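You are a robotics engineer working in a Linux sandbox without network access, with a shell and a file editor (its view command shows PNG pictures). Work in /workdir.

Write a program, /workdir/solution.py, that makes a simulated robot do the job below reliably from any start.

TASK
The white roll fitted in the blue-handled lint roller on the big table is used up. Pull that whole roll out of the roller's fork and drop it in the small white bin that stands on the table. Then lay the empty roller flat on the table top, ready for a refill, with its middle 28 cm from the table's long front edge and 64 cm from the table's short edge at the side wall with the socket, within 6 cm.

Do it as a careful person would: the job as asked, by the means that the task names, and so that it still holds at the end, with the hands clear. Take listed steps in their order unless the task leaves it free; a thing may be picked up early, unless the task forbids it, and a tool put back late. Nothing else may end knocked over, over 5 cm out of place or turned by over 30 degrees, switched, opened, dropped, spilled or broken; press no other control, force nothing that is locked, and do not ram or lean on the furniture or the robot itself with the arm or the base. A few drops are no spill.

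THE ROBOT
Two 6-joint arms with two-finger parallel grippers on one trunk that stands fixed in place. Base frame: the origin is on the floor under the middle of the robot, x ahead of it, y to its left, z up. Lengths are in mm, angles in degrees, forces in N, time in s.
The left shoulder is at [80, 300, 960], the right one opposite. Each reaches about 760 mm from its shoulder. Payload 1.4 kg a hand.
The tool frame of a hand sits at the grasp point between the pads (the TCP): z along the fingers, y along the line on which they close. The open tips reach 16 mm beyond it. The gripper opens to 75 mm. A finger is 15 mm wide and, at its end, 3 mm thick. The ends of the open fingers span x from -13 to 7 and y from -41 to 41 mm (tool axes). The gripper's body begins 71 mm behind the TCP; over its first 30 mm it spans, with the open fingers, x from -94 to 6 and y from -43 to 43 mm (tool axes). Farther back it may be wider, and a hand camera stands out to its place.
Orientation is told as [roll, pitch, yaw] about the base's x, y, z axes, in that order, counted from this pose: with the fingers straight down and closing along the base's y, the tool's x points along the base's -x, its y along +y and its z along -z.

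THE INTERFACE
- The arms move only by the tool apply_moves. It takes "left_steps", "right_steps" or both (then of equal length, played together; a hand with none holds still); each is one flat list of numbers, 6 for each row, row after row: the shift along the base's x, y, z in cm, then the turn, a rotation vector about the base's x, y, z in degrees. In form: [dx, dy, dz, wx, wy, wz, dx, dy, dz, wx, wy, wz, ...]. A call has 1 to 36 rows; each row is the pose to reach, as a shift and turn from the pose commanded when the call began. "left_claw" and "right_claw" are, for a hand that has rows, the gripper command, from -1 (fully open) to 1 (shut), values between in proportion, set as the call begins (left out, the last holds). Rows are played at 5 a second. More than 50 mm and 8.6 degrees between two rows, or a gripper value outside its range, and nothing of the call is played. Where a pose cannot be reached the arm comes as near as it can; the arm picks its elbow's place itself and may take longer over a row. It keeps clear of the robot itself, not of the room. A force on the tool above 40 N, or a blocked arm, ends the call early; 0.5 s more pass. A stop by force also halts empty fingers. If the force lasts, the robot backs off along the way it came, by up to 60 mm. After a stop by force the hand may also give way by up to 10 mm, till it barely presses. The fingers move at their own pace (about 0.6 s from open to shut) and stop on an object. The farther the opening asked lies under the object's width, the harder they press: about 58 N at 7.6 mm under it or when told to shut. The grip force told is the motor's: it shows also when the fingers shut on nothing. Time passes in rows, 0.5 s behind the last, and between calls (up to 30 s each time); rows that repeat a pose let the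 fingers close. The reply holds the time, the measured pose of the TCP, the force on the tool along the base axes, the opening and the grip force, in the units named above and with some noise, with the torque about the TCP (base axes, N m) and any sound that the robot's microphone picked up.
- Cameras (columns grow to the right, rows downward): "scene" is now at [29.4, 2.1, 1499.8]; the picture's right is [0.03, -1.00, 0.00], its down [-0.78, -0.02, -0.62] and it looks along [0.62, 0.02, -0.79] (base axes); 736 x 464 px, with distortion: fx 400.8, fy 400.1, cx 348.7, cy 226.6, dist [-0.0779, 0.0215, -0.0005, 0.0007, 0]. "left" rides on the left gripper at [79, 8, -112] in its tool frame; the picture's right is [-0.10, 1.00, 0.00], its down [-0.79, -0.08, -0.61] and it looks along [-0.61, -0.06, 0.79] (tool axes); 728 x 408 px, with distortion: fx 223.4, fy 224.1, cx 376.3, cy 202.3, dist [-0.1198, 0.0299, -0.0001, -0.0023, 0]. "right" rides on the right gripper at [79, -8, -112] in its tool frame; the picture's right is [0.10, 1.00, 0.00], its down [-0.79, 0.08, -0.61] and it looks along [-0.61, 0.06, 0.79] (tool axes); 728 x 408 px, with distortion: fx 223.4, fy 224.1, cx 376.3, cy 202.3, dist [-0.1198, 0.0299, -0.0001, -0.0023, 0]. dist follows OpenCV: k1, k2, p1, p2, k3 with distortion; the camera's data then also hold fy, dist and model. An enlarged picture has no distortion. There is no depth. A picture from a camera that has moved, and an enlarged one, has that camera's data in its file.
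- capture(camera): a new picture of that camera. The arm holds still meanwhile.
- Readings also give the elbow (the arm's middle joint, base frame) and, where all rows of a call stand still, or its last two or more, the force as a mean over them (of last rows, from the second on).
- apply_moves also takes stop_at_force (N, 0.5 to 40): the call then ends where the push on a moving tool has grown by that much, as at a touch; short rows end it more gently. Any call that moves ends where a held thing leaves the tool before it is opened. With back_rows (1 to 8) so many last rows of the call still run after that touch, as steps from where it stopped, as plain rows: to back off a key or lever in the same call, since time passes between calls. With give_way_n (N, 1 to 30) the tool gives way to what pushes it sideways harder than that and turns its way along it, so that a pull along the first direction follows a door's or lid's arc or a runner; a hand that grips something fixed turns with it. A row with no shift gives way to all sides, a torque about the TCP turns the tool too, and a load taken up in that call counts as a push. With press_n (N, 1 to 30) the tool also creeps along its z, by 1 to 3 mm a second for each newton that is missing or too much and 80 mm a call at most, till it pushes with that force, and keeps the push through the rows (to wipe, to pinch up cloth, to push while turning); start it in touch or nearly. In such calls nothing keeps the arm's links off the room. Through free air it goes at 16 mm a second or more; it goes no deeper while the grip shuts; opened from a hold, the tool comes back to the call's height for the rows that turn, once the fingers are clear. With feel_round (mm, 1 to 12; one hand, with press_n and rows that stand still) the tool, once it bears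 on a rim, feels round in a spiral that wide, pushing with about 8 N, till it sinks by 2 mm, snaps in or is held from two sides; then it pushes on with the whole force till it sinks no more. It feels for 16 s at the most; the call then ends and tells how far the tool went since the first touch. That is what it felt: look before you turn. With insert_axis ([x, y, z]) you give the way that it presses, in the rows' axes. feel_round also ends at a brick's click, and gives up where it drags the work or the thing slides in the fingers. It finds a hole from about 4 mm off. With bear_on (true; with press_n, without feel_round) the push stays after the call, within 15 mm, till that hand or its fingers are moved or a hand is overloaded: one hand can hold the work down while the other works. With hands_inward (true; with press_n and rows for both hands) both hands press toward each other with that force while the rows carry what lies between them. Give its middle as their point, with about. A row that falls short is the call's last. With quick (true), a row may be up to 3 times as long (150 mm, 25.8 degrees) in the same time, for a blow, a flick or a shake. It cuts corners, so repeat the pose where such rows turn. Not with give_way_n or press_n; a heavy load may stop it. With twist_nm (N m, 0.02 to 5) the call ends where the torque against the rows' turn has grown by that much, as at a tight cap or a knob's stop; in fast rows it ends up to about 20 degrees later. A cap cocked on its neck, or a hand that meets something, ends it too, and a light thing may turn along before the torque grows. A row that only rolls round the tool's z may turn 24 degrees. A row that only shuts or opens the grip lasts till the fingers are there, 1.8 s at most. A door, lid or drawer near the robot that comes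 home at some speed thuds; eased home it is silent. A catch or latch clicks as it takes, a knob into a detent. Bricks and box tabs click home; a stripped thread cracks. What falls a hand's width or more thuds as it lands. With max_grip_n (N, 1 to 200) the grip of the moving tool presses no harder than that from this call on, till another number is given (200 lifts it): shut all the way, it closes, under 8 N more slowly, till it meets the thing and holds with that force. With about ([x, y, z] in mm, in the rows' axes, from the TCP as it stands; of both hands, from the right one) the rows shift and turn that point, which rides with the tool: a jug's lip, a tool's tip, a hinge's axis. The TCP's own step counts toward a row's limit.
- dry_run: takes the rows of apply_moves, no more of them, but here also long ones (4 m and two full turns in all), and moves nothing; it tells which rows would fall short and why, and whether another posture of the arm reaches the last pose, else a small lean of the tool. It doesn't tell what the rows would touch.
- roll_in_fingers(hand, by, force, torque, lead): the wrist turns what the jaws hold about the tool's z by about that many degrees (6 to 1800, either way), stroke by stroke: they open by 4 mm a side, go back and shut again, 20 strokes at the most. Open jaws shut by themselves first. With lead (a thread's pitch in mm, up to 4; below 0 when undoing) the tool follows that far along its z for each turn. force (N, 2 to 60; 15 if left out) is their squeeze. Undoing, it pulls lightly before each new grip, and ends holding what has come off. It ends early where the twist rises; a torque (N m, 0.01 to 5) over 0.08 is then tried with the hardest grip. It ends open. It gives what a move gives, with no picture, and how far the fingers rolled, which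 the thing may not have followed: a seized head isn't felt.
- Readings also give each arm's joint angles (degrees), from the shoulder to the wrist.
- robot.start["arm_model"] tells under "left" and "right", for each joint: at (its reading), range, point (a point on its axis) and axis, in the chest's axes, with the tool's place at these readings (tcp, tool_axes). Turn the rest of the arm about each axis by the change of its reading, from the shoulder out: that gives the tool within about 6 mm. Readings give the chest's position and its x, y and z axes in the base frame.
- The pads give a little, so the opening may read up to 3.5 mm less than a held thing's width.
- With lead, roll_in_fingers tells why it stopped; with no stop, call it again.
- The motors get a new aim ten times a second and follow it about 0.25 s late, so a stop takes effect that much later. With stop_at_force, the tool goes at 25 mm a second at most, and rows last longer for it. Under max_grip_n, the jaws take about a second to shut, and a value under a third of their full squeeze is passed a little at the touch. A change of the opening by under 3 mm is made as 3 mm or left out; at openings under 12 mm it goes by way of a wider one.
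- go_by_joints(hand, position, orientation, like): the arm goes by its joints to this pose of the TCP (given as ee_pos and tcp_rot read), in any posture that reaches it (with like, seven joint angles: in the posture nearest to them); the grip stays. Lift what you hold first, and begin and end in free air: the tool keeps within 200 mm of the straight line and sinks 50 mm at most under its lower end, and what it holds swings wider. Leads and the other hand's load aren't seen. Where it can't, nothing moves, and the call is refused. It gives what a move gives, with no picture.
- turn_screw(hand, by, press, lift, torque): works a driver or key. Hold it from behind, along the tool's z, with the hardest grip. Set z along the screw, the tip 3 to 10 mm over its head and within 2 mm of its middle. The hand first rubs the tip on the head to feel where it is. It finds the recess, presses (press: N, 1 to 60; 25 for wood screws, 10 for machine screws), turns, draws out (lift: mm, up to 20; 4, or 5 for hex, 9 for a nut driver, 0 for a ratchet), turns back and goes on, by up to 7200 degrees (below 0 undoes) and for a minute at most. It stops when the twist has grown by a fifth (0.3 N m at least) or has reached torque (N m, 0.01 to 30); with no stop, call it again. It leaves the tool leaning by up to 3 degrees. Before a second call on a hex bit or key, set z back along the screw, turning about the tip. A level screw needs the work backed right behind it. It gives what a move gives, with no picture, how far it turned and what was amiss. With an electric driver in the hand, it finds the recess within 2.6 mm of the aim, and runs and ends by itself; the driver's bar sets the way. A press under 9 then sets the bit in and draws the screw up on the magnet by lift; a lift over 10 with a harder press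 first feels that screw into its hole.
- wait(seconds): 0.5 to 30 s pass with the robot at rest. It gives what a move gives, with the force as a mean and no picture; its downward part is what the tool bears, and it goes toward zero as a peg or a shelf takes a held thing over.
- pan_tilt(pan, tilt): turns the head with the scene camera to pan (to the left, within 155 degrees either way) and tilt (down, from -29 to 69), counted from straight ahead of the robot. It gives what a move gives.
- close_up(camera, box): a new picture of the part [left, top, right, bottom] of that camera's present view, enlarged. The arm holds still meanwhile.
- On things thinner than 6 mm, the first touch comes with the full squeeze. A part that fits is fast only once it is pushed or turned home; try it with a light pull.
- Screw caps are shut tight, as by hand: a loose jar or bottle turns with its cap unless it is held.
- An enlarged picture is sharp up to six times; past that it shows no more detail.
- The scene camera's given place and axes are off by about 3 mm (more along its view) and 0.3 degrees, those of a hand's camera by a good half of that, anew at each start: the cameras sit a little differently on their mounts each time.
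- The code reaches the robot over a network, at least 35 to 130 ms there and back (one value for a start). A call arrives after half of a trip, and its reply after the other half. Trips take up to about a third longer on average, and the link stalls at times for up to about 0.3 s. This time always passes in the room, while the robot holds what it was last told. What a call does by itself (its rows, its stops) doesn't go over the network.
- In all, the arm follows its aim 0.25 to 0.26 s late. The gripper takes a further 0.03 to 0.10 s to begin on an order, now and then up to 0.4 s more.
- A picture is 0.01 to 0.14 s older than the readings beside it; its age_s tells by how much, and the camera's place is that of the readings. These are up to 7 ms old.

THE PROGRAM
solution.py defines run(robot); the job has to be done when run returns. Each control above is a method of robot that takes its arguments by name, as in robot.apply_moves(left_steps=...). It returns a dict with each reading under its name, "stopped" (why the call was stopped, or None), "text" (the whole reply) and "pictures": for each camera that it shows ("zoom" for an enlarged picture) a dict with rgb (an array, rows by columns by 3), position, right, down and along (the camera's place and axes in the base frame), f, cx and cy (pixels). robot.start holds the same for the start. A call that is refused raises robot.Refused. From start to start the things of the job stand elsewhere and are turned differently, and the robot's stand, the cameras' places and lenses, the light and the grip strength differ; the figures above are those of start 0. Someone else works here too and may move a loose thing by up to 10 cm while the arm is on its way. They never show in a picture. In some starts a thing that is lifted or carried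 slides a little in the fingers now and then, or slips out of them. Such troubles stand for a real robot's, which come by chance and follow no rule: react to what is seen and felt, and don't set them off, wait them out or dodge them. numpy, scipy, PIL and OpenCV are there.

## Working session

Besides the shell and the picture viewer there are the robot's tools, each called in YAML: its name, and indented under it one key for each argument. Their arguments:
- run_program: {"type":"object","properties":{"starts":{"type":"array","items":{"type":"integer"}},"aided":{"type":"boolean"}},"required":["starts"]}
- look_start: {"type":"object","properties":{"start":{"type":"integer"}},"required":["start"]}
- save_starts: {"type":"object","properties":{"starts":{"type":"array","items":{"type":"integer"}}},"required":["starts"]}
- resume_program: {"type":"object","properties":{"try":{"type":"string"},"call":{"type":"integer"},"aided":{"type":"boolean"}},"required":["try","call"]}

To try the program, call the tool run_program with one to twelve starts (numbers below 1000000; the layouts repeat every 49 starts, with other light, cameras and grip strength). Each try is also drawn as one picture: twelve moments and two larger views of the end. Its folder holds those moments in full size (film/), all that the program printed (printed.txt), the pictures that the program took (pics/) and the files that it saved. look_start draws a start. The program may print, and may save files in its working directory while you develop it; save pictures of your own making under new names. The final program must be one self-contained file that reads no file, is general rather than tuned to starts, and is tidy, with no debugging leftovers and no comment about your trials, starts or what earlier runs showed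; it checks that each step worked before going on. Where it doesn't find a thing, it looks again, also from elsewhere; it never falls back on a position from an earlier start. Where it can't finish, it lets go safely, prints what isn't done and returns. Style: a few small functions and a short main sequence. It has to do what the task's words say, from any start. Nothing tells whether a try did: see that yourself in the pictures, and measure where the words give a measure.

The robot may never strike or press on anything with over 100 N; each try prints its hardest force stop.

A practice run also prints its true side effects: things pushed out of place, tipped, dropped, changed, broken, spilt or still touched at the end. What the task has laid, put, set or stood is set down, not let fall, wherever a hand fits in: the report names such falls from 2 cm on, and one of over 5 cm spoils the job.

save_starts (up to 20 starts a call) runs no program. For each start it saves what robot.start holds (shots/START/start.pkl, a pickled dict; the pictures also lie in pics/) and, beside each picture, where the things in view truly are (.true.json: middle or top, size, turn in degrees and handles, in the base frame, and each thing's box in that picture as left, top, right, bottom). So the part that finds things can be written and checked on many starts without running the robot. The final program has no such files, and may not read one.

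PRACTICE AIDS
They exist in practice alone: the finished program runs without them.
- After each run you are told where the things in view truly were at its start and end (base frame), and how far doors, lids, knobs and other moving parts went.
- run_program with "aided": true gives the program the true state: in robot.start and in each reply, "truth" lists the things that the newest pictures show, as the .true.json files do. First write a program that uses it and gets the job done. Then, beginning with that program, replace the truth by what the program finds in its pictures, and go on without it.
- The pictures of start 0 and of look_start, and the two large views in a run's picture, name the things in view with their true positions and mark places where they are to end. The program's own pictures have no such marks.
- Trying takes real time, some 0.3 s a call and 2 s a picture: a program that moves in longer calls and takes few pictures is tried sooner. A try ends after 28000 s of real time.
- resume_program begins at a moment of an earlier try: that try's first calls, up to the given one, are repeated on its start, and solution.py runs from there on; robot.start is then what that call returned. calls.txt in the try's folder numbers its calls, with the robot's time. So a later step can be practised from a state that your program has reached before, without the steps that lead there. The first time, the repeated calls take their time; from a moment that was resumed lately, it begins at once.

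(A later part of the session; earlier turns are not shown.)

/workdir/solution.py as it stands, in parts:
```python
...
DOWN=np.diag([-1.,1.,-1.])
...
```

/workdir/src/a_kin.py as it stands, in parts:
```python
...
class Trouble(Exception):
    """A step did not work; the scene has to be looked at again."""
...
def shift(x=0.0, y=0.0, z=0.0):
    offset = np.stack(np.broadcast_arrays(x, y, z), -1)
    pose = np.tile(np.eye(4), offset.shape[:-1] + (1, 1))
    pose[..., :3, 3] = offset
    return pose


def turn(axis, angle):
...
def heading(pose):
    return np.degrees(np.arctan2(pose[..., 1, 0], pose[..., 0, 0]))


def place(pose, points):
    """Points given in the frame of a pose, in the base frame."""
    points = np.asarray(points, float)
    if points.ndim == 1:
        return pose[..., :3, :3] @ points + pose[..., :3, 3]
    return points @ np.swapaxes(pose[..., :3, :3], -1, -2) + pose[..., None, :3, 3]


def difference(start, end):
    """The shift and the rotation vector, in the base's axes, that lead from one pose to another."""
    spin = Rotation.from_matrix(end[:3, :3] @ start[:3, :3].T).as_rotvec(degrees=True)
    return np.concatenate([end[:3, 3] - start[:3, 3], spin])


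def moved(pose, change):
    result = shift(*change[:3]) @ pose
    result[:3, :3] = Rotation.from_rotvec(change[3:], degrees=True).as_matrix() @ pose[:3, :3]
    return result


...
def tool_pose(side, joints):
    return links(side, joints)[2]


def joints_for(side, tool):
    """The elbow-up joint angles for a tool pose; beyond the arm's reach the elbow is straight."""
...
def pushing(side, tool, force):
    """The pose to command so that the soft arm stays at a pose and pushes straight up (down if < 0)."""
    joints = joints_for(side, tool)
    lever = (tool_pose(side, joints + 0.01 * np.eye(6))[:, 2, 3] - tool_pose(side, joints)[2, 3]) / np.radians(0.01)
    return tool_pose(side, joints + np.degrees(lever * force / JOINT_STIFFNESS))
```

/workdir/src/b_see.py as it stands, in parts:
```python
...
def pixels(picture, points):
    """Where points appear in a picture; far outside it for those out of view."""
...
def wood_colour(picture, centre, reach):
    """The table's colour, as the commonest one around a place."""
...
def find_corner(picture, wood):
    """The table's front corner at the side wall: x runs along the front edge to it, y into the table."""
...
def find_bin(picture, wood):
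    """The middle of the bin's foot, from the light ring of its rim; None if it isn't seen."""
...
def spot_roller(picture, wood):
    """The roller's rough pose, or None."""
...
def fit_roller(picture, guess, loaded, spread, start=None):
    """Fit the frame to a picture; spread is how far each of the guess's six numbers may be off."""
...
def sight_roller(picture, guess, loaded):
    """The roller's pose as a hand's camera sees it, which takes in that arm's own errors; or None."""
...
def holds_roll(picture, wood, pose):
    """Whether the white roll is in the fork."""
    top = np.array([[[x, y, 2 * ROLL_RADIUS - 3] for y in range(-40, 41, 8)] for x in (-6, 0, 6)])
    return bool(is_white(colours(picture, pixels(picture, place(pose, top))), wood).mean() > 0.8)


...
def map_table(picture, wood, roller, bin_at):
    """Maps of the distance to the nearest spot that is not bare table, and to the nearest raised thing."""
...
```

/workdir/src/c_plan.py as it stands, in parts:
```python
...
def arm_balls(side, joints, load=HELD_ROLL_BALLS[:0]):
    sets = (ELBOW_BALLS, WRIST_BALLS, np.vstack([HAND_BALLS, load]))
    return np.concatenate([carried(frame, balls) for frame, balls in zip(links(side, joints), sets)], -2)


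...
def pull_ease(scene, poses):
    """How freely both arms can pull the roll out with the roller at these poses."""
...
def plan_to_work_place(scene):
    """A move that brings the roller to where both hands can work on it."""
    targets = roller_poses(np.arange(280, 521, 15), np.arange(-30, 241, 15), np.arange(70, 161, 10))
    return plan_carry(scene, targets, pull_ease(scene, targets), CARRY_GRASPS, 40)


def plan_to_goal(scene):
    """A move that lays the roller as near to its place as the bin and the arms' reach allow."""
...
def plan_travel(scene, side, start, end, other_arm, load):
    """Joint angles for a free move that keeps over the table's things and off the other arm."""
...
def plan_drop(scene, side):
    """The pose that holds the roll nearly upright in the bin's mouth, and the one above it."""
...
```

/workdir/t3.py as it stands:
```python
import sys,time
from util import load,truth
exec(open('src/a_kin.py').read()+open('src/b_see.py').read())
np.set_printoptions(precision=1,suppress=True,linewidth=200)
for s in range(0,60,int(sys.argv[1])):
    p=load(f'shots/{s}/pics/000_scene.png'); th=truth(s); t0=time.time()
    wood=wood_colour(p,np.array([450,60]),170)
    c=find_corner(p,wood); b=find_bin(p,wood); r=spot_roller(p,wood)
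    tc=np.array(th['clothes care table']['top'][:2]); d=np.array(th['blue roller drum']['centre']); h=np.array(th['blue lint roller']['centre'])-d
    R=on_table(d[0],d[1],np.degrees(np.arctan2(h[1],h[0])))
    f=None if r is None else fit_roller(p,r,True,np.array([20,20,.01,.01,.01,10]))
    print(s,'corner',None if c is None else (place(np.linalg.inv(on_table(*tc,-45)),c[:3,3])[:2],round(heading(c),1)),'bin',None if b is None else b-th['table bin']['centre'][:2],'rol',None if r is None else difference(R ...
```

```bash
cd /workdir && cat solution.py lib0.py mos.py tab.py && python3 t3.py 3
```

```text
import numpy as np, cv2, pickle
from scipy.spatial.transform import Rotation as Rot
DOWN=np.diag([-1.,1.,-1.])
def proj(p,P):
    d=np.asarray(P,float)-p['position']
    z=d@p['along']; x,y=d@p['right']/z,d@p['down']/z
    k=p.get('dist',np.zeros(5)); r=x*x+y*y
    s=1+k[0]*r+k[1]*r*r+k[4]*r**3
    xd=x*s+2*k[2]*x*y+k[3]*(r+2*x*x); yd=y*s+k[2]*(r+2*y*y)+2*k[3]*x*y
    return np.stack([p['cx']+p['f']*xd,p['cy']+p.get('fy',p['f'])*yd],-1)
def rot(axis,deg):
    a=np.array(axis,float); return Rot.from_rotvec(a/np.linalg.norm(a)*deg,degrees=True).as_matrix()
class Rig:
    def __init__(s,robot):
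        s.r=robot; s.last=robot.start
        s.cmd={a:s.pose(a) for a in('left','right')}
    def pose(s,a):
        return np.array(s.last[a+'_ee_pos']),Rot.from_euler('xyz',s.last[a+'_tcp_rot'],degrees=True).as_matrix()@DOWN
    def rows(s,a,p,R,n):
        p0,R0=s.cmd[a]; w=Rot.from_matrix(R@R0.T).as_rotvec(degrees=True)
        return [float(x) for i in range(1,n+1) for x in list((p-p0)*i/n/10)+list(w*i/n)]
    def count(s,a,p,R,step):
        p0,R0=s.cmd[a]; w=Rot.from_matrix(R@R0.T).magnitude()*57.3
        return int(max(1,np.ceil(np.linalg.norm(p-p0)/step),np.ceil(w/8)))
    def go(s,a,p,R=None,step=35,claw=None,hold=0,**kw):
        p=np.array(p,float); R=s.cmd[a][1] if R is None else R
        rows=s.rows(a,p,R,s.count(a,p,R,step)); rows+=rows[-6:]*hold
        if claw is not None: kw[a+'_claw']=claw
        s.last=s.r.apply_moves(**{a+'_steps':rows},**kw); s.cmd[a]=(p,R)
        s.show(a)
    def show(s,a):
        p,R=s.pose(a); l=s.last
        print('%.1f'%l['time'],a,'cmd',s.cmd[a][0].round(1),'err',(p-s.cmd[a][0]).round(1),Rot.from_matrix(R@s.cmd[a][1].T).as_rotvec(degrees=True).round(1),'F',l[a+'_contact_force'],'gap',l[a+'_finger_gap'],l[a+'_grasp_force'],l['stopped'] or '', [x for x in l['text'].split('\n') if 'sound' in x or 'hear' in x or 'short' in x])
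    def zoom(s,cam,P,w):
        p=s.r.capture(camera=cam)['pictures'][cam]
        c=proj(p,P); h=w*0.62; H,W=p['rgb'].shape[:2]
        c=np.clip(c,[w,h],[W-w,H-h])
        return s.r.close_up(camera=cam,box=[int(c[0]-w),int(c[1]-h),int(c[0]+w),int(c[1]+h)])
np.set_printoptions(suppress=True,linewidth=200)
def settle(g,a,p,R=None,n=3,tol=1.5):
    for i in range(n):
        e=np.array(p)-g.pose(a)[0]
        if np.linalg.norm(e)<tol: break
        g.go(a,g.cmd[a][0]+e*0.8)
def truthof(g):
    return {t['name']:t for t in g.last.get('truth',[])}
def run(robot):
    g=Rig(robot)
    print(robot.start['text'])
    for i in range(8):
        g.go('left',g.cmd['left'][0]-[0,0,5],hold=2)
        if g.last['left_contact_force'][2]>29: break
    g.show('right')
    d=g.pose('right')[0]
    for i in range(16):
        g.go('right',g.cmd['right'][0]+[0,0,6],hold=2); g.show('left')
        if i%4==3: g.zoom('scene',d,70)
        x=[l for l in g.last['text'].split('\n') if not l.startswith(('left','right','chest','head','time'))]
        if x: print(x)
        if g.pose('right')[0][2]>d[2]+35: break
    g.zoom('right',d,150);g.zoom('scene',d,70)
import numpy as np, cv2, pickle
from scipy.spatial.transform import Rotation as Rot
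DOWN=np.diag([-1.,1.,-1.])
def proj(p,P):
    d=np.asarray(P,float)-p['position']
    z=d@p['along']; x,y=d@p['right']/z,d@p['down']/z
    k=p.get('dist',np.zeros(5)); r=x*x+y*y
    s=1+k[0]*r+k[1]*r*r+k[4]*r**3
    xd=x*s+2*k[2]*x*y+k[3]*(r+2*x*x); yd=y*s+k[2]*(r+2*y*y)+2*k[3]*x*y
    return np.stack([p['cx']+p['f']*xd,p['cy']+p.get('fy',p['f'])*yd],-1)
def rot(axis,deg):
    a=np.array(axis,float); return Rot.from_rotvec(a/np.linalg.norm(a)*deg,degrees=True).as_matrix()
class Rig:
    def __init__(s,robot):
        s.r=robot; s.last=robot.start
        s.cmd={a:s.pose(a) for a in('left','right')}
    def pose(s,a):
        return np.array(s.last[a+'_ee_pos']),Rot.from_euler('xyz',s.last[a+'_tcp_rot'],degrees=True).as_matrix()@DOWN
    def rows(s,a,p,R,n):
        p0,R0=s.cmd[a]; w=Rot.from_matrix(R@R0.T).as_rotvec(degrees=True)
        return [float(x) for i in range(1,n+1) for x in list((p-p0)*i/n/10)+list(w*i/n)]
    def count(s,a,p,R,step):
        p0,R0=s.cmd[a]; w=Rot.from_matrix(R@R0.T).magnitude()*57.3
        return int(max(1,np.ceil(np.linalg.norm(p-p0)/step),np.ceil(w/8)))
    def go(s,a,p,R=None,step=35,claw=None,hold=0,**kw):
        p=np.array(p,float); R=s.cmd[a][1] if R is None else R
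        rows=s.rows(a,p,R,s.count(a,p,R,step)); rows+=rows[-6:]*hold
        if claw is not None: kw[a+'_claw']=claw
        s.last=s.r.apply_moves(**{a+'_steps':rows},**kw); s.cmd[a]=(p,R)
        s.show(a)
    def show(s,a):
        p,R=s.pose(a); l=s.last
        print('%.1f'%l['time'],a,'cmd',s.cmd[a][0].round(1),'err',(p-s.cmd[a][0]).round(1),Rot.from_matrix(R@s.cmd[a][1].T).as_rotvec(degrees=True).round(1),'F',l[a+'_contact_force'],'gap',l[a+'_finger_gap'],l[a+'_grasp_force'],l['stopped'] or '', [x for x in l['text'].split('\n') if 'sound' in x or 'hear' in x or 'short' in x])
    def zoom(s,cam,P,w):
        p=s.r.capture(camera=cam)['pictures'][cam]
        c=proj(p,P); h=w*0.62; H,W=p['rgb'].shape[:2]
        c=np.clip(c,[w,h],[W-w,H-h])
        return s.r.close_up(camera=cam,box=[int(c[0]-w),int(c[1]-h),int(c[0]+w),int(c[1]+h)])
np.set_printoptions(suppress=True,linewidth=200)
def settle(g,a,p,R=None,n=3,tol=1.5):
    for i in range(n):
        e=np.array(p)-g.pose(a)[0]
        if np.linalg.norm(e)<tol: break
        g.go(a,g.cmd[a][0]+e*0.8)
def truthof(g):
    return {t['name']:t for t in g.last.get('truth',[])}
import sys,cv2,numpy as np
def mosaic(paths,out,cols=3,scale=1.0,gamma=1.0,labels=None):
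    ims=[]
    for i,p in enumerate(paths):
        im=cv2.imread(p) if isinstance(p,str) else p
        if gamma!=1: im=(255*(im/255.)**gamma).astype(np.uint8)
        im=cv2.resize(im,None,fx=scale,fy=scale,interpolation=cv2.INTER_AREA if scale<1 else cv2.INTER_CUBIC)
        im=np.ascontiguousarray(im)
        lab=labels[i] if labels else (p[-34:] if isinstance(p,str) else str(i))
        cv2.putText(im,lab,(4,14),0,0.45,(0,255,255),1)
        ims.append(im)
    h=max(i.shape[0] for i in ims);w=max(i.shape[1] for i in ims)
    rows=(len(ims)+cols-1)//cols
    M=np.zeros((rows*h,cols*w,3),np.uint8)
    for k,im in enumerate(ims):
        M[k//cols*h:k//cols*h+im.shape[0],k%cols*w:k%cols*w+im.shape[1]]=im
    cv2.imwrite(out,M)
if __name__=='__main__':
    mosaic(sys.argv[5:],sys.argv[1],int(sys.argv[2]),float(sys.argv[3]),float(sys.argv[4]))
import json,pickle,glob,os
import numpy as np
for s in sorted(int(os.path.basename(p)) for p in glob.glob('shots/*')):
    th={}
    for c in ['left','right','scene']:
        for t in json.load(open(f'shots/{s}/pics/000_{c}.true.json'))['things']: th[t['name']]=t
    d=pickle.load(open(f'shots/{s}/start.pkl','rb'))
    r=th['blue lint roller'];b=th['table bin'];t=th['clothes care table'];dr=th['blue roller drum']
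    h=np.array(r['centre'])-np.array(dr['centre'])
    print(s,'rol',r['centre'],r['size'],'hdir %.0f'%np.degrees(np.arctan2(h[1],h[0])),'drum',dr['centre'],'bin',b['centre'],b['size'][0],'tab',t['top'],t['size'],t['yaw'],d['head pan, tilt'], [ (n[:10],v.get('centre')[:2]) for n,v in th.items() if n not in('blue lint roller','table bin','clothes care table','blue roller drum','wrapped refill roll','refill wrapper','polo shirt')])
0 corner (array([ 825.9, -476.2]), np.float64(-44.7)) bin [15.  1.] rol [21.8  0.5 -0.4] [19.6  2.4  0.2] 0.9
3 corner (array([ 817.2, -490. ]), np.float64(-44.6)) bin [-1. -5.] rol [ 4.8  2.1 -0.5] [ 2.8 -0.8 -0.7] 0.8
6 corner (array([ 815.8, -490.8]), np.float64(-44.9)) bin [ 3. -6.] rol [11.4 -5.   2.6] [ 7.8 -4.5 -0.2] 0.8
9 corner (array([ 810.3, -486. ]), np.float64(-44.5)) bin [0. 0.] rol [-3.1  2.1 -0. ] [-4.   1.3  0.2] 0.8
12 corner (array([ 815.7, -484.1]), np.float64(-44.3)) bin [ 3. -2.] rol [ 6.5 -1.1 -2.5] [ 3.6 -1.9 -0.1] 0.8
15 corner None bin [-1.  4.] rol [ 2.3 -4.1 -0.2] [ 0.1 -2.8  0.2] 0.8
18 corner (array([ 814. , -487.2]), np.float64(-45.0)) bin [ 7. -2.] rol [11.5  1.1  1.5] [ 8.9  1.  -0.2] 0.8
21 corner None bin [-3. -3.] rol [-1.8  2.5  1.1] [-5.2 -0.5 -0.1] 0.8
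24 corner (array([ 821.6, -471.4]), np.float64(-43.6)) bin [4. 1.] rol [4.7 4.1 2.2] [ 1.6  5.  -0.5] 0.8
27 corner (array([ 808.7, -485.7]), np.float64(-44.7)) bin [-1.  3.] rol [ 3.4 -4.3 -1.9] [ 1.1 -3.3 -0.3] 0.8
30 corner (array([ 802.5, -475.3]), np.float64(-44.1)) bin [-1.  7.] rol [-0.8  3.5  0.6] [-3.4  2.9  0.6] 0.8
33 corner None bin [-9.  6.] rol [-6.2  0.9 -1.7] [-9.1  2.4 -0.3] 0.8
36 corner (array([ 814.3, -479.4]), np.float64(-44.4)) bin [5. 2.] rol [5.7 6.1 3. ] [ 2.7  6.1 -0.2] 0.8
39 corner None bin [ 5. -1.] rol [10.1  6.1  1.6] [6.5 5.7 0.1] 0.8
42 corner (array([ 806.6, -486. ]), np.float64(-45.2)) bin [3. 2.] rol [ 6.2  6.1 -0.9] [ 2.2  4.  -1. ] 0.8
45 corner (array([ 805.6, -484.6]), np.float64(-44.4)) bin [-3.  4.] rol [-0.1 -5.2 -2.2] [-5.4 -3.3  0.2] 0.8
48 corner None bin [7. 4.] rol [ 9.7 10.1  2.2] [ 5.9  8.8 -0.1] 0.8
51 corner (array([ 799.4, -493.9]), np.float64(-44.8)) bin [-5. -3.] rol [-1.9  1.8  0.9] [-4.6  1.7 -0.6] 0.8
54 corner (array([ 823.8, -483.7]), np.float64(-44.5)) bin [ 6. -4.] rol [10.2 -0.9  2.2] [7.3 0.3 0.1] 0.8
57 corner None bin [-5.  2.] rol [ 3.1  3.1 -0. ] [-0.   2.8 -0.2] 0.8
```

View /workdir/start0/pics/000_scene.png

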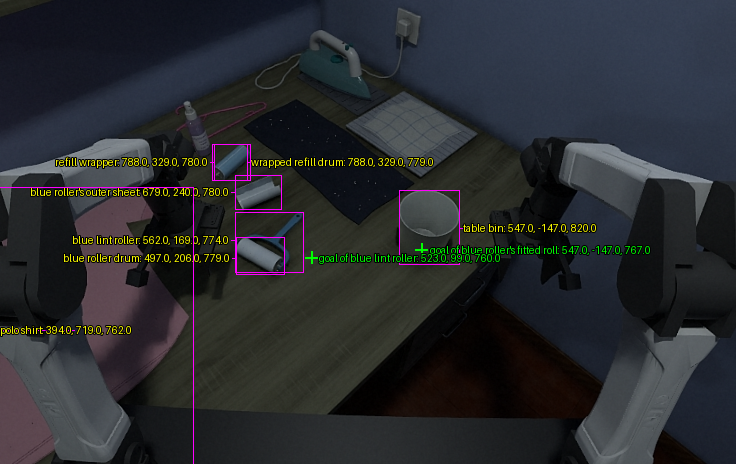

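```bash
cd /workdir && cat runs/010_start7/printed.txt; cat runs/010_start7/calls.txt | head -50; ls runs/010_start7 runs/010_start7/pics; cat shots/21/pics/000_scene.true.json
```

```text
time: 30.0
left_ee_pos: [415.4, 76.2, 782.9]
left_tcp_rot: [2.5, -31.0, -83.6]
left_contact_force: [0.0, 1.4, 2.9]
left_ft_torque: [0.01, 0.11, -0.11]
left_finger_gap: 17.5
left_grasp_force: 59.9
left_joint angles: [27.3, 33.8, 0.0, 110.1, 15.6, 66.2, -51.2]
left_elbow: [208.0, 223.0, 1178.9]
right_ee_pos: [411.0, 3.6, 784.1]
right_tcp_rot: [14.6, -0.2, 8.9]
right_contact_force: [-5.4, -3.9, -0.5]
right_ft_torque: [0.14, -0.02, 0.15]
right_finger_gap: 38.5
right_grasp_force: 56.0
right_joint angles: [33.9, 55.7, 0.0, 69.0, 48.8, 76.9, 25.7]
right_elbow: [258.1, -167.1, 1109.1]
right joints allow a turn about the tool's z of: [90.0, -40.0]
chest position: [0.0, 0.0, 960.0]
chest axes: [[1.0, 0.0, 0.0], [0.0, 1.0, 0.0], [0.0, 0.0, 1.0]]
head pan, tilt: [0.0, 60.0]
stops so far: 1, the hardest at 43 N
31.3 left cmd [415.4  76.2 777.9] err [ 0.7 -0.7  3.9] [-0.2 -0.1 -0. ] F [-2.3, 3.6, 7.8] gap 17.5 60.5  []
32.5 left cmd [415.4  76.2 772.9] err [ 0.7 -0.7  8.4] [-0.2 -0.2  0. ] F [-1.9, 3.3, 11.1] gap 17.5 59.5  []
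33.7 left cmd [415.4  76.2 767.9] err [ 0.5 -0.9 12.9] [-0.2 -0.2  0. ] F [-3.1, 3.6, 13.8] gap 17.5 59.7  []
35.0 left cmd [415.4  76.2 762.9] err [ 0.5 -1.  17.4] [-0.2 -0.2  0. ] F [-3.7, 4.6, 16.7] gap 17.5 59.7  []
36.2 left cmd [415.4  76.2 757.9] err [ 0.6 -0.9 21.9] [-0.2 -0.2  0. ] F [-4.9, 4.8, 19.3] gap 17.5 60.5  []
37.4 left cmd [415.4  76.2 752.9] err [ 0.6 -1.1 26.4] [-0.2 -0.1 -0. ] F [-7.6, 5.6, 21.6] gap 17.5 59.8  []
38.7 left cmd [415.4  76.2 747.9] err [ 0.8 -1.3 31.2] [-0.2 -0.1  0.1] F [-9.8, 7.6, 26.3] gap 17.5 60.2  []
39.9 left cmd [415.4  76.2 742.9] err [ 0.8 -1.4 35.8] [-0.2 -0.1  0.1] F [-10.4, 8.3, 27.7] gap 17.5 60.1  []
39.9 right cmd [411.    3.6 784.1] err [ 1.4 -1.4 -0.1] [-0.3 -0.5  0.1] F [-1.3, -1.2, -2.2] gap 38.5 55.3  []
41.1 right cmd [411.    3.6 790.1] err [ 1.2 -1.5 -5.8] [-0.3 -0.4  0.1] F [-2.4, -0.7, -3.8] gap 38.5 55.1  []
41.1 left cmd [415.4  76.2 742.9] err [ 0.8 -1.4 35.8] [-0.3 -0.   0. ] F [-10.6, 9.2, 28.6] gap 17.5 59.8  []
['stops so far: 1, the hardest at 43 N']
42.4 right cmd [411.    3.6 796.1] err [  0.9  -1.8 -11.6] [-0.4 -0.4  0.1] F [-0.7, -0.2, -5.1] gap 38.5 55.2  []
42.4 left cmd [415.4  76.2 742.9] err [ 0.9 -1.5 35.9] [-0.3 -0.   0. ] F [-9.9, 8.2, 28.7] gap 17.5 60.2  []
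['stops so far: 1, the hardest at 43 N']
43.6 right cmd [411.    3.6 802.1] err [  2.9  -5.2 -16.7] [-1.7 -0.9 -0.1] F [0.7, -1.2, -7.1] gap 38.5 54.8  []
43.6 left cmd [415.4  76.2 742.9] err [ 3.7 -4.9 35.8] [-1.2 -0.6 -0.1] F [-9.4, 8.0, 27.5] gap 17.5 59.9  []
['stops so far: 1, the hardest at 43 N']
44.8 right cmd [411.    3.6 808.1] err [  7.  -12.6 -22. ] [-3.3 -1.3 -0.6] F [-0.2, -1.3, -8.1] gap 38.5 54.2  []
44.8 left cmd [415.4  76.2 742.9] err [  9.2 -12.2  36.5] [-3.  -1.7 -0.7] F [-7.8, 7.4, 24.8] gap 17.5 59.9  []
['stops so far: 1, the hardest at 43 N']
46.4 right cmd [411.    3.6 814.1] err [  8.3 -15.1 -27.1] [-3.9 -1.5 -0.8] F [2.5, -1.6, -9.3] gap 38.5 54.4  []
46.4 left cmd [415.4  76.2 742.9] err [ 10.7 -14.6  36.8] [-3.7 -2.1 -0.9] F [-7.7, 6.2, 23.0] gap 17.5 60.2  []
['stops so far: 1, the hardest at 43 N']
47.6 right cmd [411.    3.6 820.1] err [  8.8 -17.  -31.8] [-4.5 -1.6 -0.9] F [-0.1, -2.7, -10.6] gap 38.2 54.4  []
47.6 left cmd [415.4  76.2 742.9] err [ 11.5 -16.3  37.2] [-4.2 -2.3 -1. ] F [-7.5, 6.0, 23.2] gap 17.5 60.4  []
['stops so far: 1, the hardest at 43 N']
48.8 right cmd [411.    3.6 826.1] err [ 10.2 -19.6 -35.6] [-5.2 -1.7 -1. ] F [1.9, -2.2, -12.0] gap 38.2 54.7  []
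48.8 left cmd [415.4  76.2 742.9] err [ 13.  -19.1  38.4] [-5.1 -2.5 -1.1] F [-7.8, 6.2, 22.9] gap 17.5 60.3  []
['stops so far: 1, the hardest at 43 N']
50.1 right cmd [411.    3.6 832.1] err [ 10.7 -21.2 -40. ] [-5.6 -1.6 -1. ] F [2.2, -1.1, -12.3] gap 38.2 54.1  []
50.1 left cmd [415.4  76.2 742.9] err [ 13.4 -20.9  39. ] [-5.6 -2.7 -1.2] F [-6.5, 6.3, 22.2] gap 17.5 59.7  []
['stops so far: 1, the hardest at 43 N']
51.6 right cmd [411.    3.6 838.1] err [  4.8 -12.9  -6.5] [-2.7 -0.7 -0.9] F [-2.1, -4.2, -2.1] gap 38.2 54.5  ['heard: pop']
51.6 left cmd [415.4  76.2 742.9] err [ 13.7 -20.8  37. ] [-5.5 -2.6 -1.2] F [-6.1, 6.0, 21.6] gap 17.5 60.4  ['heard: pop']
['heard: pop', 'stops so far: 1, the hardest at 43 N']
1 1.5 s pan_tilt
2 2.7 s apply_moves
3 5.5 s apply_moves
4 6.6 s apply_moves
5 6.7 s capture
6 6.9 s close_up
7 7.7 s apply_moves
8 8.6 s apply_moves
9 9.4 s apply_moves
10 9.5 s capture
11 9.7 s close_up
12 9.8 s capture
13 9.9 s close_up
14 11.0 s apply_moves
15 11.8 s apply_moves
16 12.7 s apply_moves
17 14.9 s apply_moves
18 15.0 s capture
19 15.2 s close_up
20 17.4 s apply_moves
21 18.5 s apply_moves
22 19.3 s apply_moves
23 20.1 s apply_moves
24 20.3 s capture
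25 20.4 s close_up
26 20.6 s capture
27 20.7 s close_up
28 22.4 s apply_moves
29 23.2 s apply_moves
30 24.0 s apply_moves
31 24.1 s capture
32 24.3 s close_up
33 26.1 s apply_moves
34 26.3 s capture
35 26.4 s close_up
36 26.6 s capture
37 26.7 s close_up
38 28.6 s apply_moves
39 28.7 s capture
40 28.9 s close_up
41 30.0 s apply_moves
42 31.3 s apply_moves
43 32.5 s apply_moves
44 33.7 s apply_moves
45 35.0 s apply_moves
46 36.2 s apply_moves
47 37.4 s apply_moves
48 38.7 s apply_moves
49 39.9 s apply_moves
50 41.1 s apply_moves
runs/010_start7:
calls.txt
film
film.png
pics
printed.txt
solution.py

runs/010_start7/pics:
062_scene.json
062_scene.png
063_zoom.json
063_zoom.png
069_scene.json
069_scene.png
070_zoom.json
070_zoom.png
072_right.json
072_right.png
073_zoom.json
073_zoom.png
074_scene.json
074_scene.png
075_zoom.json
075_zoom.png
{"time_s": 0.0, "things": [{"name": "blue lint roller", "centre": [340.0, 75.0, 774.0], "size": [124.0, 161.0, 28.0], "yaw": -121.0, "tilt": 0, "foot_top_z": [760.0, 787.0], "box": [440, 199, 541, 267]}, {"name": "table bin", "centre": [539.0, -3.0, 820.0], "size": [122.0, 119.0, 120.0], "yaw": -156.0, "tilt": 0, "foot_top_z": [760.0, 880.0], "box": [558, 144, 655, 230]}, {"name": "clothes care table", "top": [547.0, 300.0, 760.0], "size": [1610.0, 958.0], "yaw": -45.0}, {"name": "blue roller drum", "centre": [403.0, 37.0, 779.0], "moves": "turns", "axis": [-0.52, -0.86, 0.0], "pivot": [403.0, 37.0, 779.0], "now": 0.0, "shut_open": [0.0, 360.0], "box": [506, 202, 545, 261]}, {"name": "blue roller's outer sheet", "centre": [679.0, 170.0, 780.0], "corners": [[673.0, 225.0, 787.0], [629.0, 196.0, 787.0], [682.0, 113.0, 787.0], [727.0, 142.0, 787.0]], "top_z": 807.0, "own_corners": [[664.0, 218.0, 807.0], [717.0, 136.0, 807.0], [687.0, 116.0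, 802.0], [634.0, 199.0, 802.0]], "lies_open": 0.48, "box": [533, 85, 592, 122]}, {"name": "polo shirt", "centre": [394.0, 649.0, 762.0], "corners": [[538.0, 946.0, 767.0], [174.0, 1018.0, 762.0], [279.0, 284.0, 762.0], [762.0, 428.0, 762.0]], "top_z": 773.0, "own_corners": [[6.0, 613.0, 762.0], [358.0, 260.0, 762.0], [774.0, 487.0, 761.0], [233.0, 1029.0, 761.0]], "lies_open": 1.0, "neck": [615.0, 870.0, 762.0], "box": [137, -25, 460, 189]}, {"name": "wrapped refill drum", "centre": [788.0, 258.0, 779.0], "moves": "turns", "axis": [0.87, -0.5, 0.0], "pivot": [788.0, 258.0, 779.0], "now": 0.0, "shut_open": [0.0, 360.0], "box": [534, 42, 587, 67]}, {"name": "refill wrapper", "centre": [788.0, 258.0, 780.0], "corners": [[841.0, 251.0, 774.0], [756.0, 300.0, 774.0], [736.0, 265.0, 783.0], [821.0, 216.0, 783.0]], "top_z": 799.0, "own_corners": [[745.0, 281.0, 799.0], [830.0, 232.0, 799.0], [829.0, 230.0, 799.0], [744.0, 279.0, 799.0]], "lies_open": 0.37, "box": [538, 40, 587, 68]}, {"name": "top care table drawer", "centre": [750.0, -278.0, 618.0], "handles": [[601.0, -427.0, 636.0]], "moves": "slides", "axis": [-0.71, -0.71, 0.0], "now": 0.0, "shut_open": [0.0, 359.0], "box": [707, 361, 740, 365]}]}
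```

```bash
cd /workdir && cat > src/d_act.py <<'EOF'
# ---------------------------------------------------------------- moving

class Rig:
    """The robot with its last readings and the poses last commanded, from which a move's rows count."""

    def __init__(self, robot):
        self.robot, self.state = robot, robot.start
        self.aim = {side: self.pose(side) for side in ARM_AXIS}

    def pose(self, side):
        roll, pitch, yaw = self.state[side + "_tcp_rot"]
        return shift(*self.state[side + "_ee_pos"]) @ turn("z", yaw) @ turn("y", pitch) @ turn("x", roll) @ DOWN

    def height(self, side):
        return self.state[side + "_ee_pos"][2]

    def gap(self, side):
        return self.state[side + "_finger_gap"]

    def joints(self, side):
        return joints_for(side, self.pose(side))

    def follow(self, side, poses, step=45.0, **options):
        """Command the hand through poses, in rows of at most so many mm."""
        rows = [self.aim[side]]
        for pose in poses:
            start, change = rows[-1], difference(rows[-1], pose)
            count = int(max(np.linalg.norm(change[:3]) / step, np.linalg.norm(change[3:]) / 7.0)) + 1
            rows += [moved(start, change * i / count) for i in range(1, count + 1)]
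        for first in range(1, len(rows), 18):
            part = rows[first:first + 18]
            steps = np.array([difference(self.aim[side], pose) for pose in part]) * [0.1, 0.1, 0.1, 1, 1, 1]
            self.state = self.robot.apply_moves(**{side + "_steps": steps.ravel().tolist()}, **options)
            self.aim[side] = self.pose(side) if self.state["stopped"] else part[-1]
            if self.state["stopped"]:
                raise Trouble(f"the {side} arm was stopped: {self.state['stopped']}")

    def rise(self, side, height, step=45.0):
        self.follow(side, [shift(z=height) @ self.aim[side]], step)

    def reach(self, side, target, tolerance=2.0):
        """Bring the hand's reading to a pose in free air, making up for the arm's sag and friction."""
        for _ in range(4):
            miss = difference(self.pose(side), target)
            if np.linalg.norm(miss) < tolerance:
                return
            share = 1.0 if np.linalg.norm(miss) > 12 else 0.8
            self.follow(side, [moved(self.aim[side], share * miss)], 25)
        if np.linalg.norm(difference(self.pose(side), target)) > 14:
            raise Trouble(f"the {side} hand does not get to its pose")

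    def open_to(self, side, opening):
        self.follow(side, [self.aim[side]] * 5, **{side + "_claw": 1 - opening / 37.5})

    def picture(self, camera):
        return self.robot.capture(camera=camera)["pictures"][camera]

    def close_up(self, picture, point, size):
        """An enlarged picture of the scene camera's view, so many mm to each side of a point."""
        rows, columns = picture["rgb"].shape[:2]
        half = size * picture["f"] / np.linalg.norm(point - picture["position"]) * np.array([columns / rows, 1])
        centre = np.clip(pixels(picture, point), half, [columns, rows] - half)
        box = [int(value) for value in (*(centre - half), *(centre + half))]
        return self.robot.close_up(camera="scene", box=box)["pictures"]["zoom"]


def travel(rig, scene, side, joints, load=HELD_ROLL_BALLS[:0]):
    other = "left" if side == "right" else "right"
    path = plan_travel(scene, side, rig.joints(side), joints, arm_balls(other, rig.joints(other)), load)
    rig.follow(side, tool_pose(side, path[1:]))


def park(rig, scene, side):
    if np.abs(rig.joints(side) - PARK[side]).max() > 10:
        travel(rig, scene, side, PARK[side])


def touch_down(rig, side, expected):
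    """Lower the hand till it stops following, near the expected height, and take the push off again."""
    heights = [rig.height(side)]
    while len(heights) < 3 or heights[-3] - heights[-1] > 2.8 or (heights[-1] > expected + 12 and len(heights) < 6):
        if heights[-1] < expected - 25 or len(heights) > 25:
            raise Trouble("the table is not felt")
        rig.rise(side, -4)
        heights.append(rig.height(side))
    rig.rise(side, 10)
    return heights[-1] - expected


# ---------------------------------------------------------------- looking round

HEAD_POSES = [(-8, 53), (-22, 46), (6, 60), (-14, 64), (14, 48)]


def look(rig, last):
    """Take in the table with the arms out of the way, from more head poses where something is missing."""
    for side in ARM_AXIS:
        park(rig, last, side)
    goal, bin_at, roller = last.goal if last else None, None, None
    for pan, tilt in HEAD_POSES:
        rig.state = rig.robot.pan_tilt(pan=pan, tilt=tilt)
        picture = rig.picture("scene")
        wood = wood_colour(picture, np.array([450, 60]), 170)
        if goal is None and (corner := find_corner(picture, wood)) is not None:
            goal = place(corner, (-FROM_SIDE, FROM_FRONT, 0))[:2]
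        if bin_at is None:
            bin_at = find_bin(picture, wood)
        if roller is None and (rough := spot_roller(picture, wood)) is not None:
            near = rig.close_up(picture, place(rough, ROLLER_MIDDLE), 130)
            loaded = holds_roll(near, wood_colour(near, place(rough, ROLLER_MIDDLE), 110), rough)
            pose = fit_roller(near, rough, loaded, np.array([20, 20, 0.01, 0.01, 0.01, 10]))
            roller = None if pose is None else Roller(pose, loaded)
        missing = [name for name, found in (("table's corner", goal), ("bin", bin_at), ("roller", roller)) if found is None]
        if not missing:
            return Scene(roller, bin_at, goal, *map_table(picture, wood, roller, bin_at))
    raise Trouble("not found: " + ", ".join(missing))


# ---------------------------------------------------------------- the steps

def approach(rig, scene, side, grasp, opening):
    """Bring the open hand to just over a grasp, steering by its camera; gives the roller's pose for that arm."""
    roller = scene.roller.pose
    travel(rig, scene, side, joints_for(side, shift(z=HOVER) @ roller @ grasp))
    rig.open_to(side, opening)
    for height in (40, 14):
        roller = sight_roller(rig.picture(side), roller, scene.roller.loaded)
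        if roller is None or np.any(np.abs(difference(scene.roller.pose, roller)) > [38, 38, 38, 15, 15, 15]):
            raise Trouble("the roller is not where it was seen")
        rig.reach(side, shift(z=height) @ roller @ grasp)
    return roller


def grip_handle(rig, scene, side, grasp):
    """Close the hand on the handle where it lies; gives the roller's pose for that arm."""
    roller = approach(rig, scene, side, grasp, 40)
    touch_down(rig, side, (roller @ grasp)[2, 3])
    rig.open_to(side, 0)
    if not 12 < rig.gap(side) < 23:
        raise Trouble("the handle is not between the fingers")
    return roller


def let_go(rig, side):
    rig.open_to(side, max(rig.gap(side) + 16, 36))
    rig.rise(side, HOVER, 25)


def carry(rig, scene, plan):
    """Lift the roller by a finger's width, move it along the planned path and set it down."""
    side = plan.side
    grip_handle(rig, scene, side, plan.grasp)
    start = rig.pose(side)
    poses = plan.path @ np.linalg.inv(plan.path[0]) @ start
    rig.follow(side, shift(z=LIFT + 6) @ poses, 20)
    rig.reach(side, shift(z=14) @ poses[-1], 3)
    if rig.gap(side) < 12:
        raise Trouble("the roller has slipped out")
    touch_down(rig, side, start[2, 3])
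    let_go(rig, side)


def pull_roll(rig, scene):
    """Hold the handle down with one hand and pull the roll straight up out of its clips with the other."""
    grip_handle(rig, scene, HOLDER, HOLD_GRASP)
    rig.follow(HOLDER, [pushing(HOLDER, rig.pose(HOLDER), -10)], 8)
    roller = approach(rig, scene, PULLER, PULL_GRASP, 55)
    rig.reach(PULLER, roller @ PULL_GRASP)
    rig.open_to(PULLER, 0)
    if not 32 < rig.gap(PULLER) < 44:
        raise Trouble("the roll is not between the fingers")
    held, gripped = rig.pose(HOLDER), rig.pose(PULLER)
    for force in range(4, 27, 2):
        rig.follow(HOLDER, [pushing(HOLDER, held, -min(12 + 1.4 * force, 30))], 8)
        rig.follow(PULLER, [pushing(PULLER, gripped, force)], 8)
        if "pop" in rig.state["text"] or rig.height(PULLER) > gripped[2, 3] + 30:
            break
    else:
        raise Trouble("the roll does not come out")
    rig.follow(PULLER, [shift(z=HOVER) @ gripped], 20)
    rig.follow(HOLDER, [rig.pose(HOLDER)], 10)
    let_go(rig, HOLDER)
    park(rig, scene, HOLDER)


def bin_roll(rig, scene, side):
    """Hold the roll end first into the bin's mouth and let it drop."""
    rig.picture("scene")
    inside, above = plan_drop(scene, side)
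    travel(rig, scene, side, joints_for(side, above), HELD_ROLL_BALLS)
    rig.reach(side, above, 4)
    rig.picture("scene")
    rig.picture(side)
    rig.reach(side, inside, 4)
    rig.picture("scene")
    rig.open_to(side, 70)
    rig.rise(side, 70, 25)


def run(robot):
    rig, scene = Rig(robot), None
    for _ in range(6):
        scene = look(rig, scene)
        if scene.roller.loaded and pull_ease(scene, scene.roller.pose) < 20:
            carry(rig, scene, plan_to_work_place(scene))
        elif scene.roller.loaded:
            pull_roll(rig, scene)
            bin_roll(rig, scene, PULLER)
        elif np.linalg.norm(place(scene.roller.pose, ROLLER_MIDDLE)[:2] - scene.goal) > 25:
            carry(rig, scene, plan_to_goal(scene))
        else:
            return
EOF
cat > src/z_debug.py <<'EOF'


# ---- practice-only logging
import time as _time, traceback as _tb
np.set_printoptions(precision=1, suppress=True, linewidth=220)
_N = [0]
_LOG = open("log.txt", "w")
def _log(*a):
    print(*a, file=_LOG, flush=True)
def _pz(p):
    return None if p is None else np.concatenate([p[:3, 3], Rotation.from_matrix(p[:3, :3]).as_euler("xyz", degrees=True)])
def _fmt(v):
    if isinstance(v, Scene): return "Scene(rol %s loaded %s mid %s bin %s goal %s)" % (_pz(v.roller.pose), v.roller.loaded, place(v.roller.pose, ROLLER_MIDDLE)[:2], v.bin, v.goal)
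    if isinstance(v, Carry): return "Carry(%s grasp %s to mid %s hd %.0f n %d)" % (v.side, _pz(v.grasp), place(v.path[-1], ROLLER_MIDDLE)[:2], heading(v.path[-1]), len(v.path))
    if isinstance(v, np.ndarray) and v.shape == (4, 4): return str(_pz(v))
    if isinstance(v, (float, np.floating)): return "%.1f" % v
    if isinstance(v, tuple): return "(" + ", ".join(_fmt(x) for x in v) + ")"
    return str(v)[:200]
def _wrap(name, enter=False):
    if name not in globals(): return
    f = globals()[name]
    def g(*a, **k):
        if enter: _log(">>", name, [x for x in a if isinstance(x, str)])
        t = _time.process_time()
        try:
            r = f(*a, **k)
        except Exception as e:
            _log("!!", name, repr(e)); raise
        _log("<<", name, _fmt(r), "%.1fs" % (_time.process_time() - t))
        return r
    globals()[name] = g
for _n in "look approach grip_handle carry pull_roll bin_roll let_go recover fetch_roll".split(): _wrap(_n, True)
for _n in "touch_down sight_roller find_corner find_bin spot_roller holds_roll plan_to_work_place plan_to_goal plan_drop find_roll roll_in_bin sight_roll sight_bin".split(): _wrap(_n)
class _Spy:
    def __init__(s, robot): s.r = robot; s.start = robot.start; s.Refused = robot.Refused; s.rig = None
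    def __getattr__(s, name):
        f = getattr(s.r, name)
        def g(**k):
            _N[0] += 1
            r = f(**k)
            extra = [l for l in r["text"].split("\n") if not l.startswith(("left_", "right_", "chest", "head", "time", "left j", "right j", "stops so")) and l.strip()]
            if name == "apply_moves":
                for side in ("left", "right"):
                    if side + "_steps" in k:
                        st = np.array(k[side + "_steps"]).reshape(-1, 6)
                        _log("  #%d %.1f" % (_N[0], r["time"]), side[0], len(st), st[-1] * [10, 10, 10, 1, 1, 1], "->", np.array(r[side + "_ee_pos"]), np.array(r[side + "_tcp_rot"]), "F", np.array(r[side + "_contact_force"]), "gap", r[side + "_finger_gap"], r["stopped"] or "", extra or "")
            else:
                _log("  #%d %.1f" % (_N[0], r["time"]), name, k)
                for t in r.get("truth", []):
                    if t["name"] in ("blue lint roller", "blue roller drum", "table bin") or "fitted" in t["name"]:
                        _log("      T", t["name"], t.get("centre"), t.get("yaw"), t.get("tilt"))
            return r
        return g
_run = run
def run(robot):
    try:
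        _run(_Spy(robot))
    except Exception:
        _log(_tb.format_exc()); print(_tb.format_exc()[-400:])
EOF
cat > build.sh <<'EOF'
#!/bin/bash
cd /workdir
python3 - "$1" <<'PY'
import sys
parts=[open(f'src/{n}.py').read().strip('\n') for n in ('a_kin','b_see','c_plan','d_act')]
text='\n\n\n'.join(parts)+'\n'
if sys.argv[1]!='final': text+=open('src/z_debug.py').read()
open('solution.py','w').write(text)
compile(text,'solution.py','exec')
print(len(text.split('\n')),'lines')
PY
EOF
chmod +x build.sh && ./build.sh dev
```

```text
818 lines
```

run_program:
  starts: [0]
  aided: true

```text
start 0: the program ran to its end; ended at 9 s after 4 calls; force stops 0; side effects: none; picture: runs/011_start0/film.png
truly, at the start (base frame, mm): blue lint roller middle [562.0, 169.0, 774.0], turned 60.0 degrees; table bin middle [547.0, -147.0, 820.0], turned 25.0 degrees; clothes care table top [547.0, 371.0, 760.0], turned -45.0 degrees; blue roller drum middle [497.0, 206.0, 779.0], turned to 0.0 degrees (shut 0.0, open 360.0); blue roller's outer sheet middle [679.0, 240.0, 780.0], its own corners [[664.0, 289.0, 807.0], [717.0, 207.0, 807.0], [687.0, 187.0, 802.0], [634.0, 269.0, 802.0]], 48% lying open; wrapped refill roll middle [788.0, 329.0, 779.0], turned -30.0 degrees; wrapped refill drum middle [788.0, 329.0, 779.0], turned to 0.0 degrees (shut 0.0, open 360.0); refill wrapper middle [788.0, 329.0, 780.0], its own corners [[745.0, 351.0, 799.0], [830.0, 302.0, 799.0], [829.0, 301.0, 799.0], [744.0, 350.0, 799.0]], 37% lying open; polo shirt middle [394.0, 719.0, 762.0], its own corners (two of the hem, then the upper outer ends) [[6.0, 684.0, 762.0], [358.0, 331.0, 762.0], [774.0, 558.0, 761.0], [233.0, 1100.0, 761.0]], the middle of its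 top edge [615.0, 940.0, 762.0], 100% lying open
truly, at the end (base frame, mm): blue lint roller middle [562.0, 169.0, 774.0], turned 60.0 degrees; table bin middle [547.0, -147.0, 820.0], turned 25.0 degrees; clothes care table top [547.0, 371.0, 760.0], turned -45.0 degrees; polo shirt middle [394.0, 719.0, 762.0], its own corners (two of the hem, then the upper outer ends) [[6.0, 684.0, 762.0], [358.0, 331.0, 762.0], [774.0, 558.0, 761.0], [233.0, 1100.0, 761.0]], the middle of its top edge [615.0, 940.0, 762.0], 100% lying open; blue roller drum middle [497.0, 206.0, 779.0], turned to 0.0 degrees (shut 0.0, open 360.0)
truly, parts that move: blue roller drum turns from 0 (shut) to 360 (open) degrees: 0 at the start, 0 to 0 on the way, 0 at the end; wrapped refill drum turns from 0 (shut) to 360 (open) degrees: 0 at the start, 0 to 0 on the way, 0 at the end
n g
    r = f(*a, **k)
  File "solution.py", line 648, in look
    picture = rig.picture("scene")
  File "solution.py", line 602, in picture
    return self.robot.capture(camera=camera)["pictures"][camera]
           ~~~~~~~~~~~~~~~~~~^^^^^^^^^^^^^^^
  File "solution.py", line 806, in g
    _log("  #%d %.1f" % (_N[0], r["time"]), name, k)
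                                ~^^^^^^^^
KeyError: 'time'
```

```bash
cd /workdir && sed -i 's/_log("  #%d %.1f" % (_N\[0\], r\["time"\]), name, k)/_log("  #%d %.1f" % (_N[0], r.get("time", -1)), name, k)/' src/z_debug.py && ./build.sh dev
```

```text
818 lines
```

run_program:
  starts: [0]
  aided: true

```text
start 0: the program ran to its end; ended at 102 s after 68 calls; force stops 0; side effects: blue roller is still touched; picture: runs/012_start0/film.png
truly, at the start (base frame, mm): blue lint roller middle [562.0, 169.0, 774.0], turned 60.0 degrees; table bin middle [547.0, -147.0, 820.0], turned 25.0 degrees; clothes care table top [547.0, 371.0, 760.0], turned -45.0 degrees; blue roller drum middle [497.0, 206.0, 779.0], turned to 0.0 degrees (shut 0.0, open 360.0); blue roller's outer sheet middle [679.0, 240.0, 780.0], its own corners [[664.0, 289.0, 807.0], [717.0, 207.0, 807.0], [687.0, 187.0, 802.0], [634.0, 269.0, 802.0]], 48% lying open; wrapped refill drum middle [788.0, 329.0, 779.0], turned to 0.0 degrees (shut 0.0, open 360.0); wrapped refill roll middle [788.0, 329.0, 779.0], turned -30.0 degrees; refill wrapper middle [788.0, 329.0, 780.0], its own corners [[745.0, 351.0, 799.0], [830.0, 302.0, 799.0], [829.0, 301.0, 799.0], [744.0, 350.0, 799.0]], 37% lying open; polo shirt middle [394.0, 719.0, 762.0], its own corners (two of the hem, then the upper outer ends) [[6.0, 684.0, 762.0], [358.0, 331.0, 762.0], [774.0, 558.0, 761.0], [233.0, 1100.0, 761.0]], the middle of its top edge [615.0, 940.0, 762.0], 100% lying open
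truly, at the end (base frame, mm): blue lint roller middle [440.0, 152.0, 774.0], turned 159.0 degrees; blue roller's fitted roll middle [414.0, 83.0, 780.0], turned 159.0 degrees; table bin middle [585.0, -184.0, 820.0], turned 23.0 degrees; clothes care table top [547.0, 371.0, 760.0], turned -45.0 degrees; blue roller drum middle [414.0, 83.0, 780.0], turned to -256.9 degrees (shut 0.0, open 360.0); blue roller's outer sheet middle [679.0, 240.0, 780.0], its own corners [[664.0, 289.0, 807.0], [717.0, 207.0, 807.0], [687.0, 187.0, 802.0], [634.0, 269.0, 802.0]], 48% lying open; refill wrapper middle [788.0, 329.0, 780.0], its own corners [[745.0, 351.0, 799.0], [830.0, 302.0, 799.0], [829.0, 301.0, 799.0], [744.0, 350.0, 799.0]], 37% lying open; wrapped refill drum middle [788.0, 329.0, 779.0], turned to 0.0 degrees (shut 0.0, open 360.0); short table runner middle [850.0, 94.0, 763.0], its own corners [[601.0, -7.0, 763.0], [740.0, -147.0, 763.0], [1091.0, 194.0, 764.0], [952.0, 334.0, 763.0]], 100% lying open
truly, parts that move: blue roller drum turns from 0 (shut) to 360 (open) degrees: 0 at the start, -261.3 to 0 on the way, -256.9 at the end; wrapped refill drum turns from 0 (shut) to 360 (open) degrees: 0 at the start, 0 to 0 on the way, 0 at the end; fabric spray pump slides from 0 (shut) to 5 (open) mm: -0 at the start, -0 to -0 on the way, -0 at the end; top care table drawer slides from 0 (shut) to 359 (open) mm: 0 at the start, 0 to 0 on the way, 0 at the end
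)
    ~~~~~~~~~^^^^^^^^^^^^
  File "solution.py", line 784, in g
    r = f(*a, **k)
  File "solution.py", line 713, in pull_roll
    roller = approach(rig, scene, PULLER, PULL_GRASP, 55)
  File "solution.py", line 784, in g
    r = f(*a, **k)
  File "solution.py", line 675, in approach
    raise Trouble("the roller is not where it was seen")
<run_path>.Trouble: the roller is not where it was seen
```

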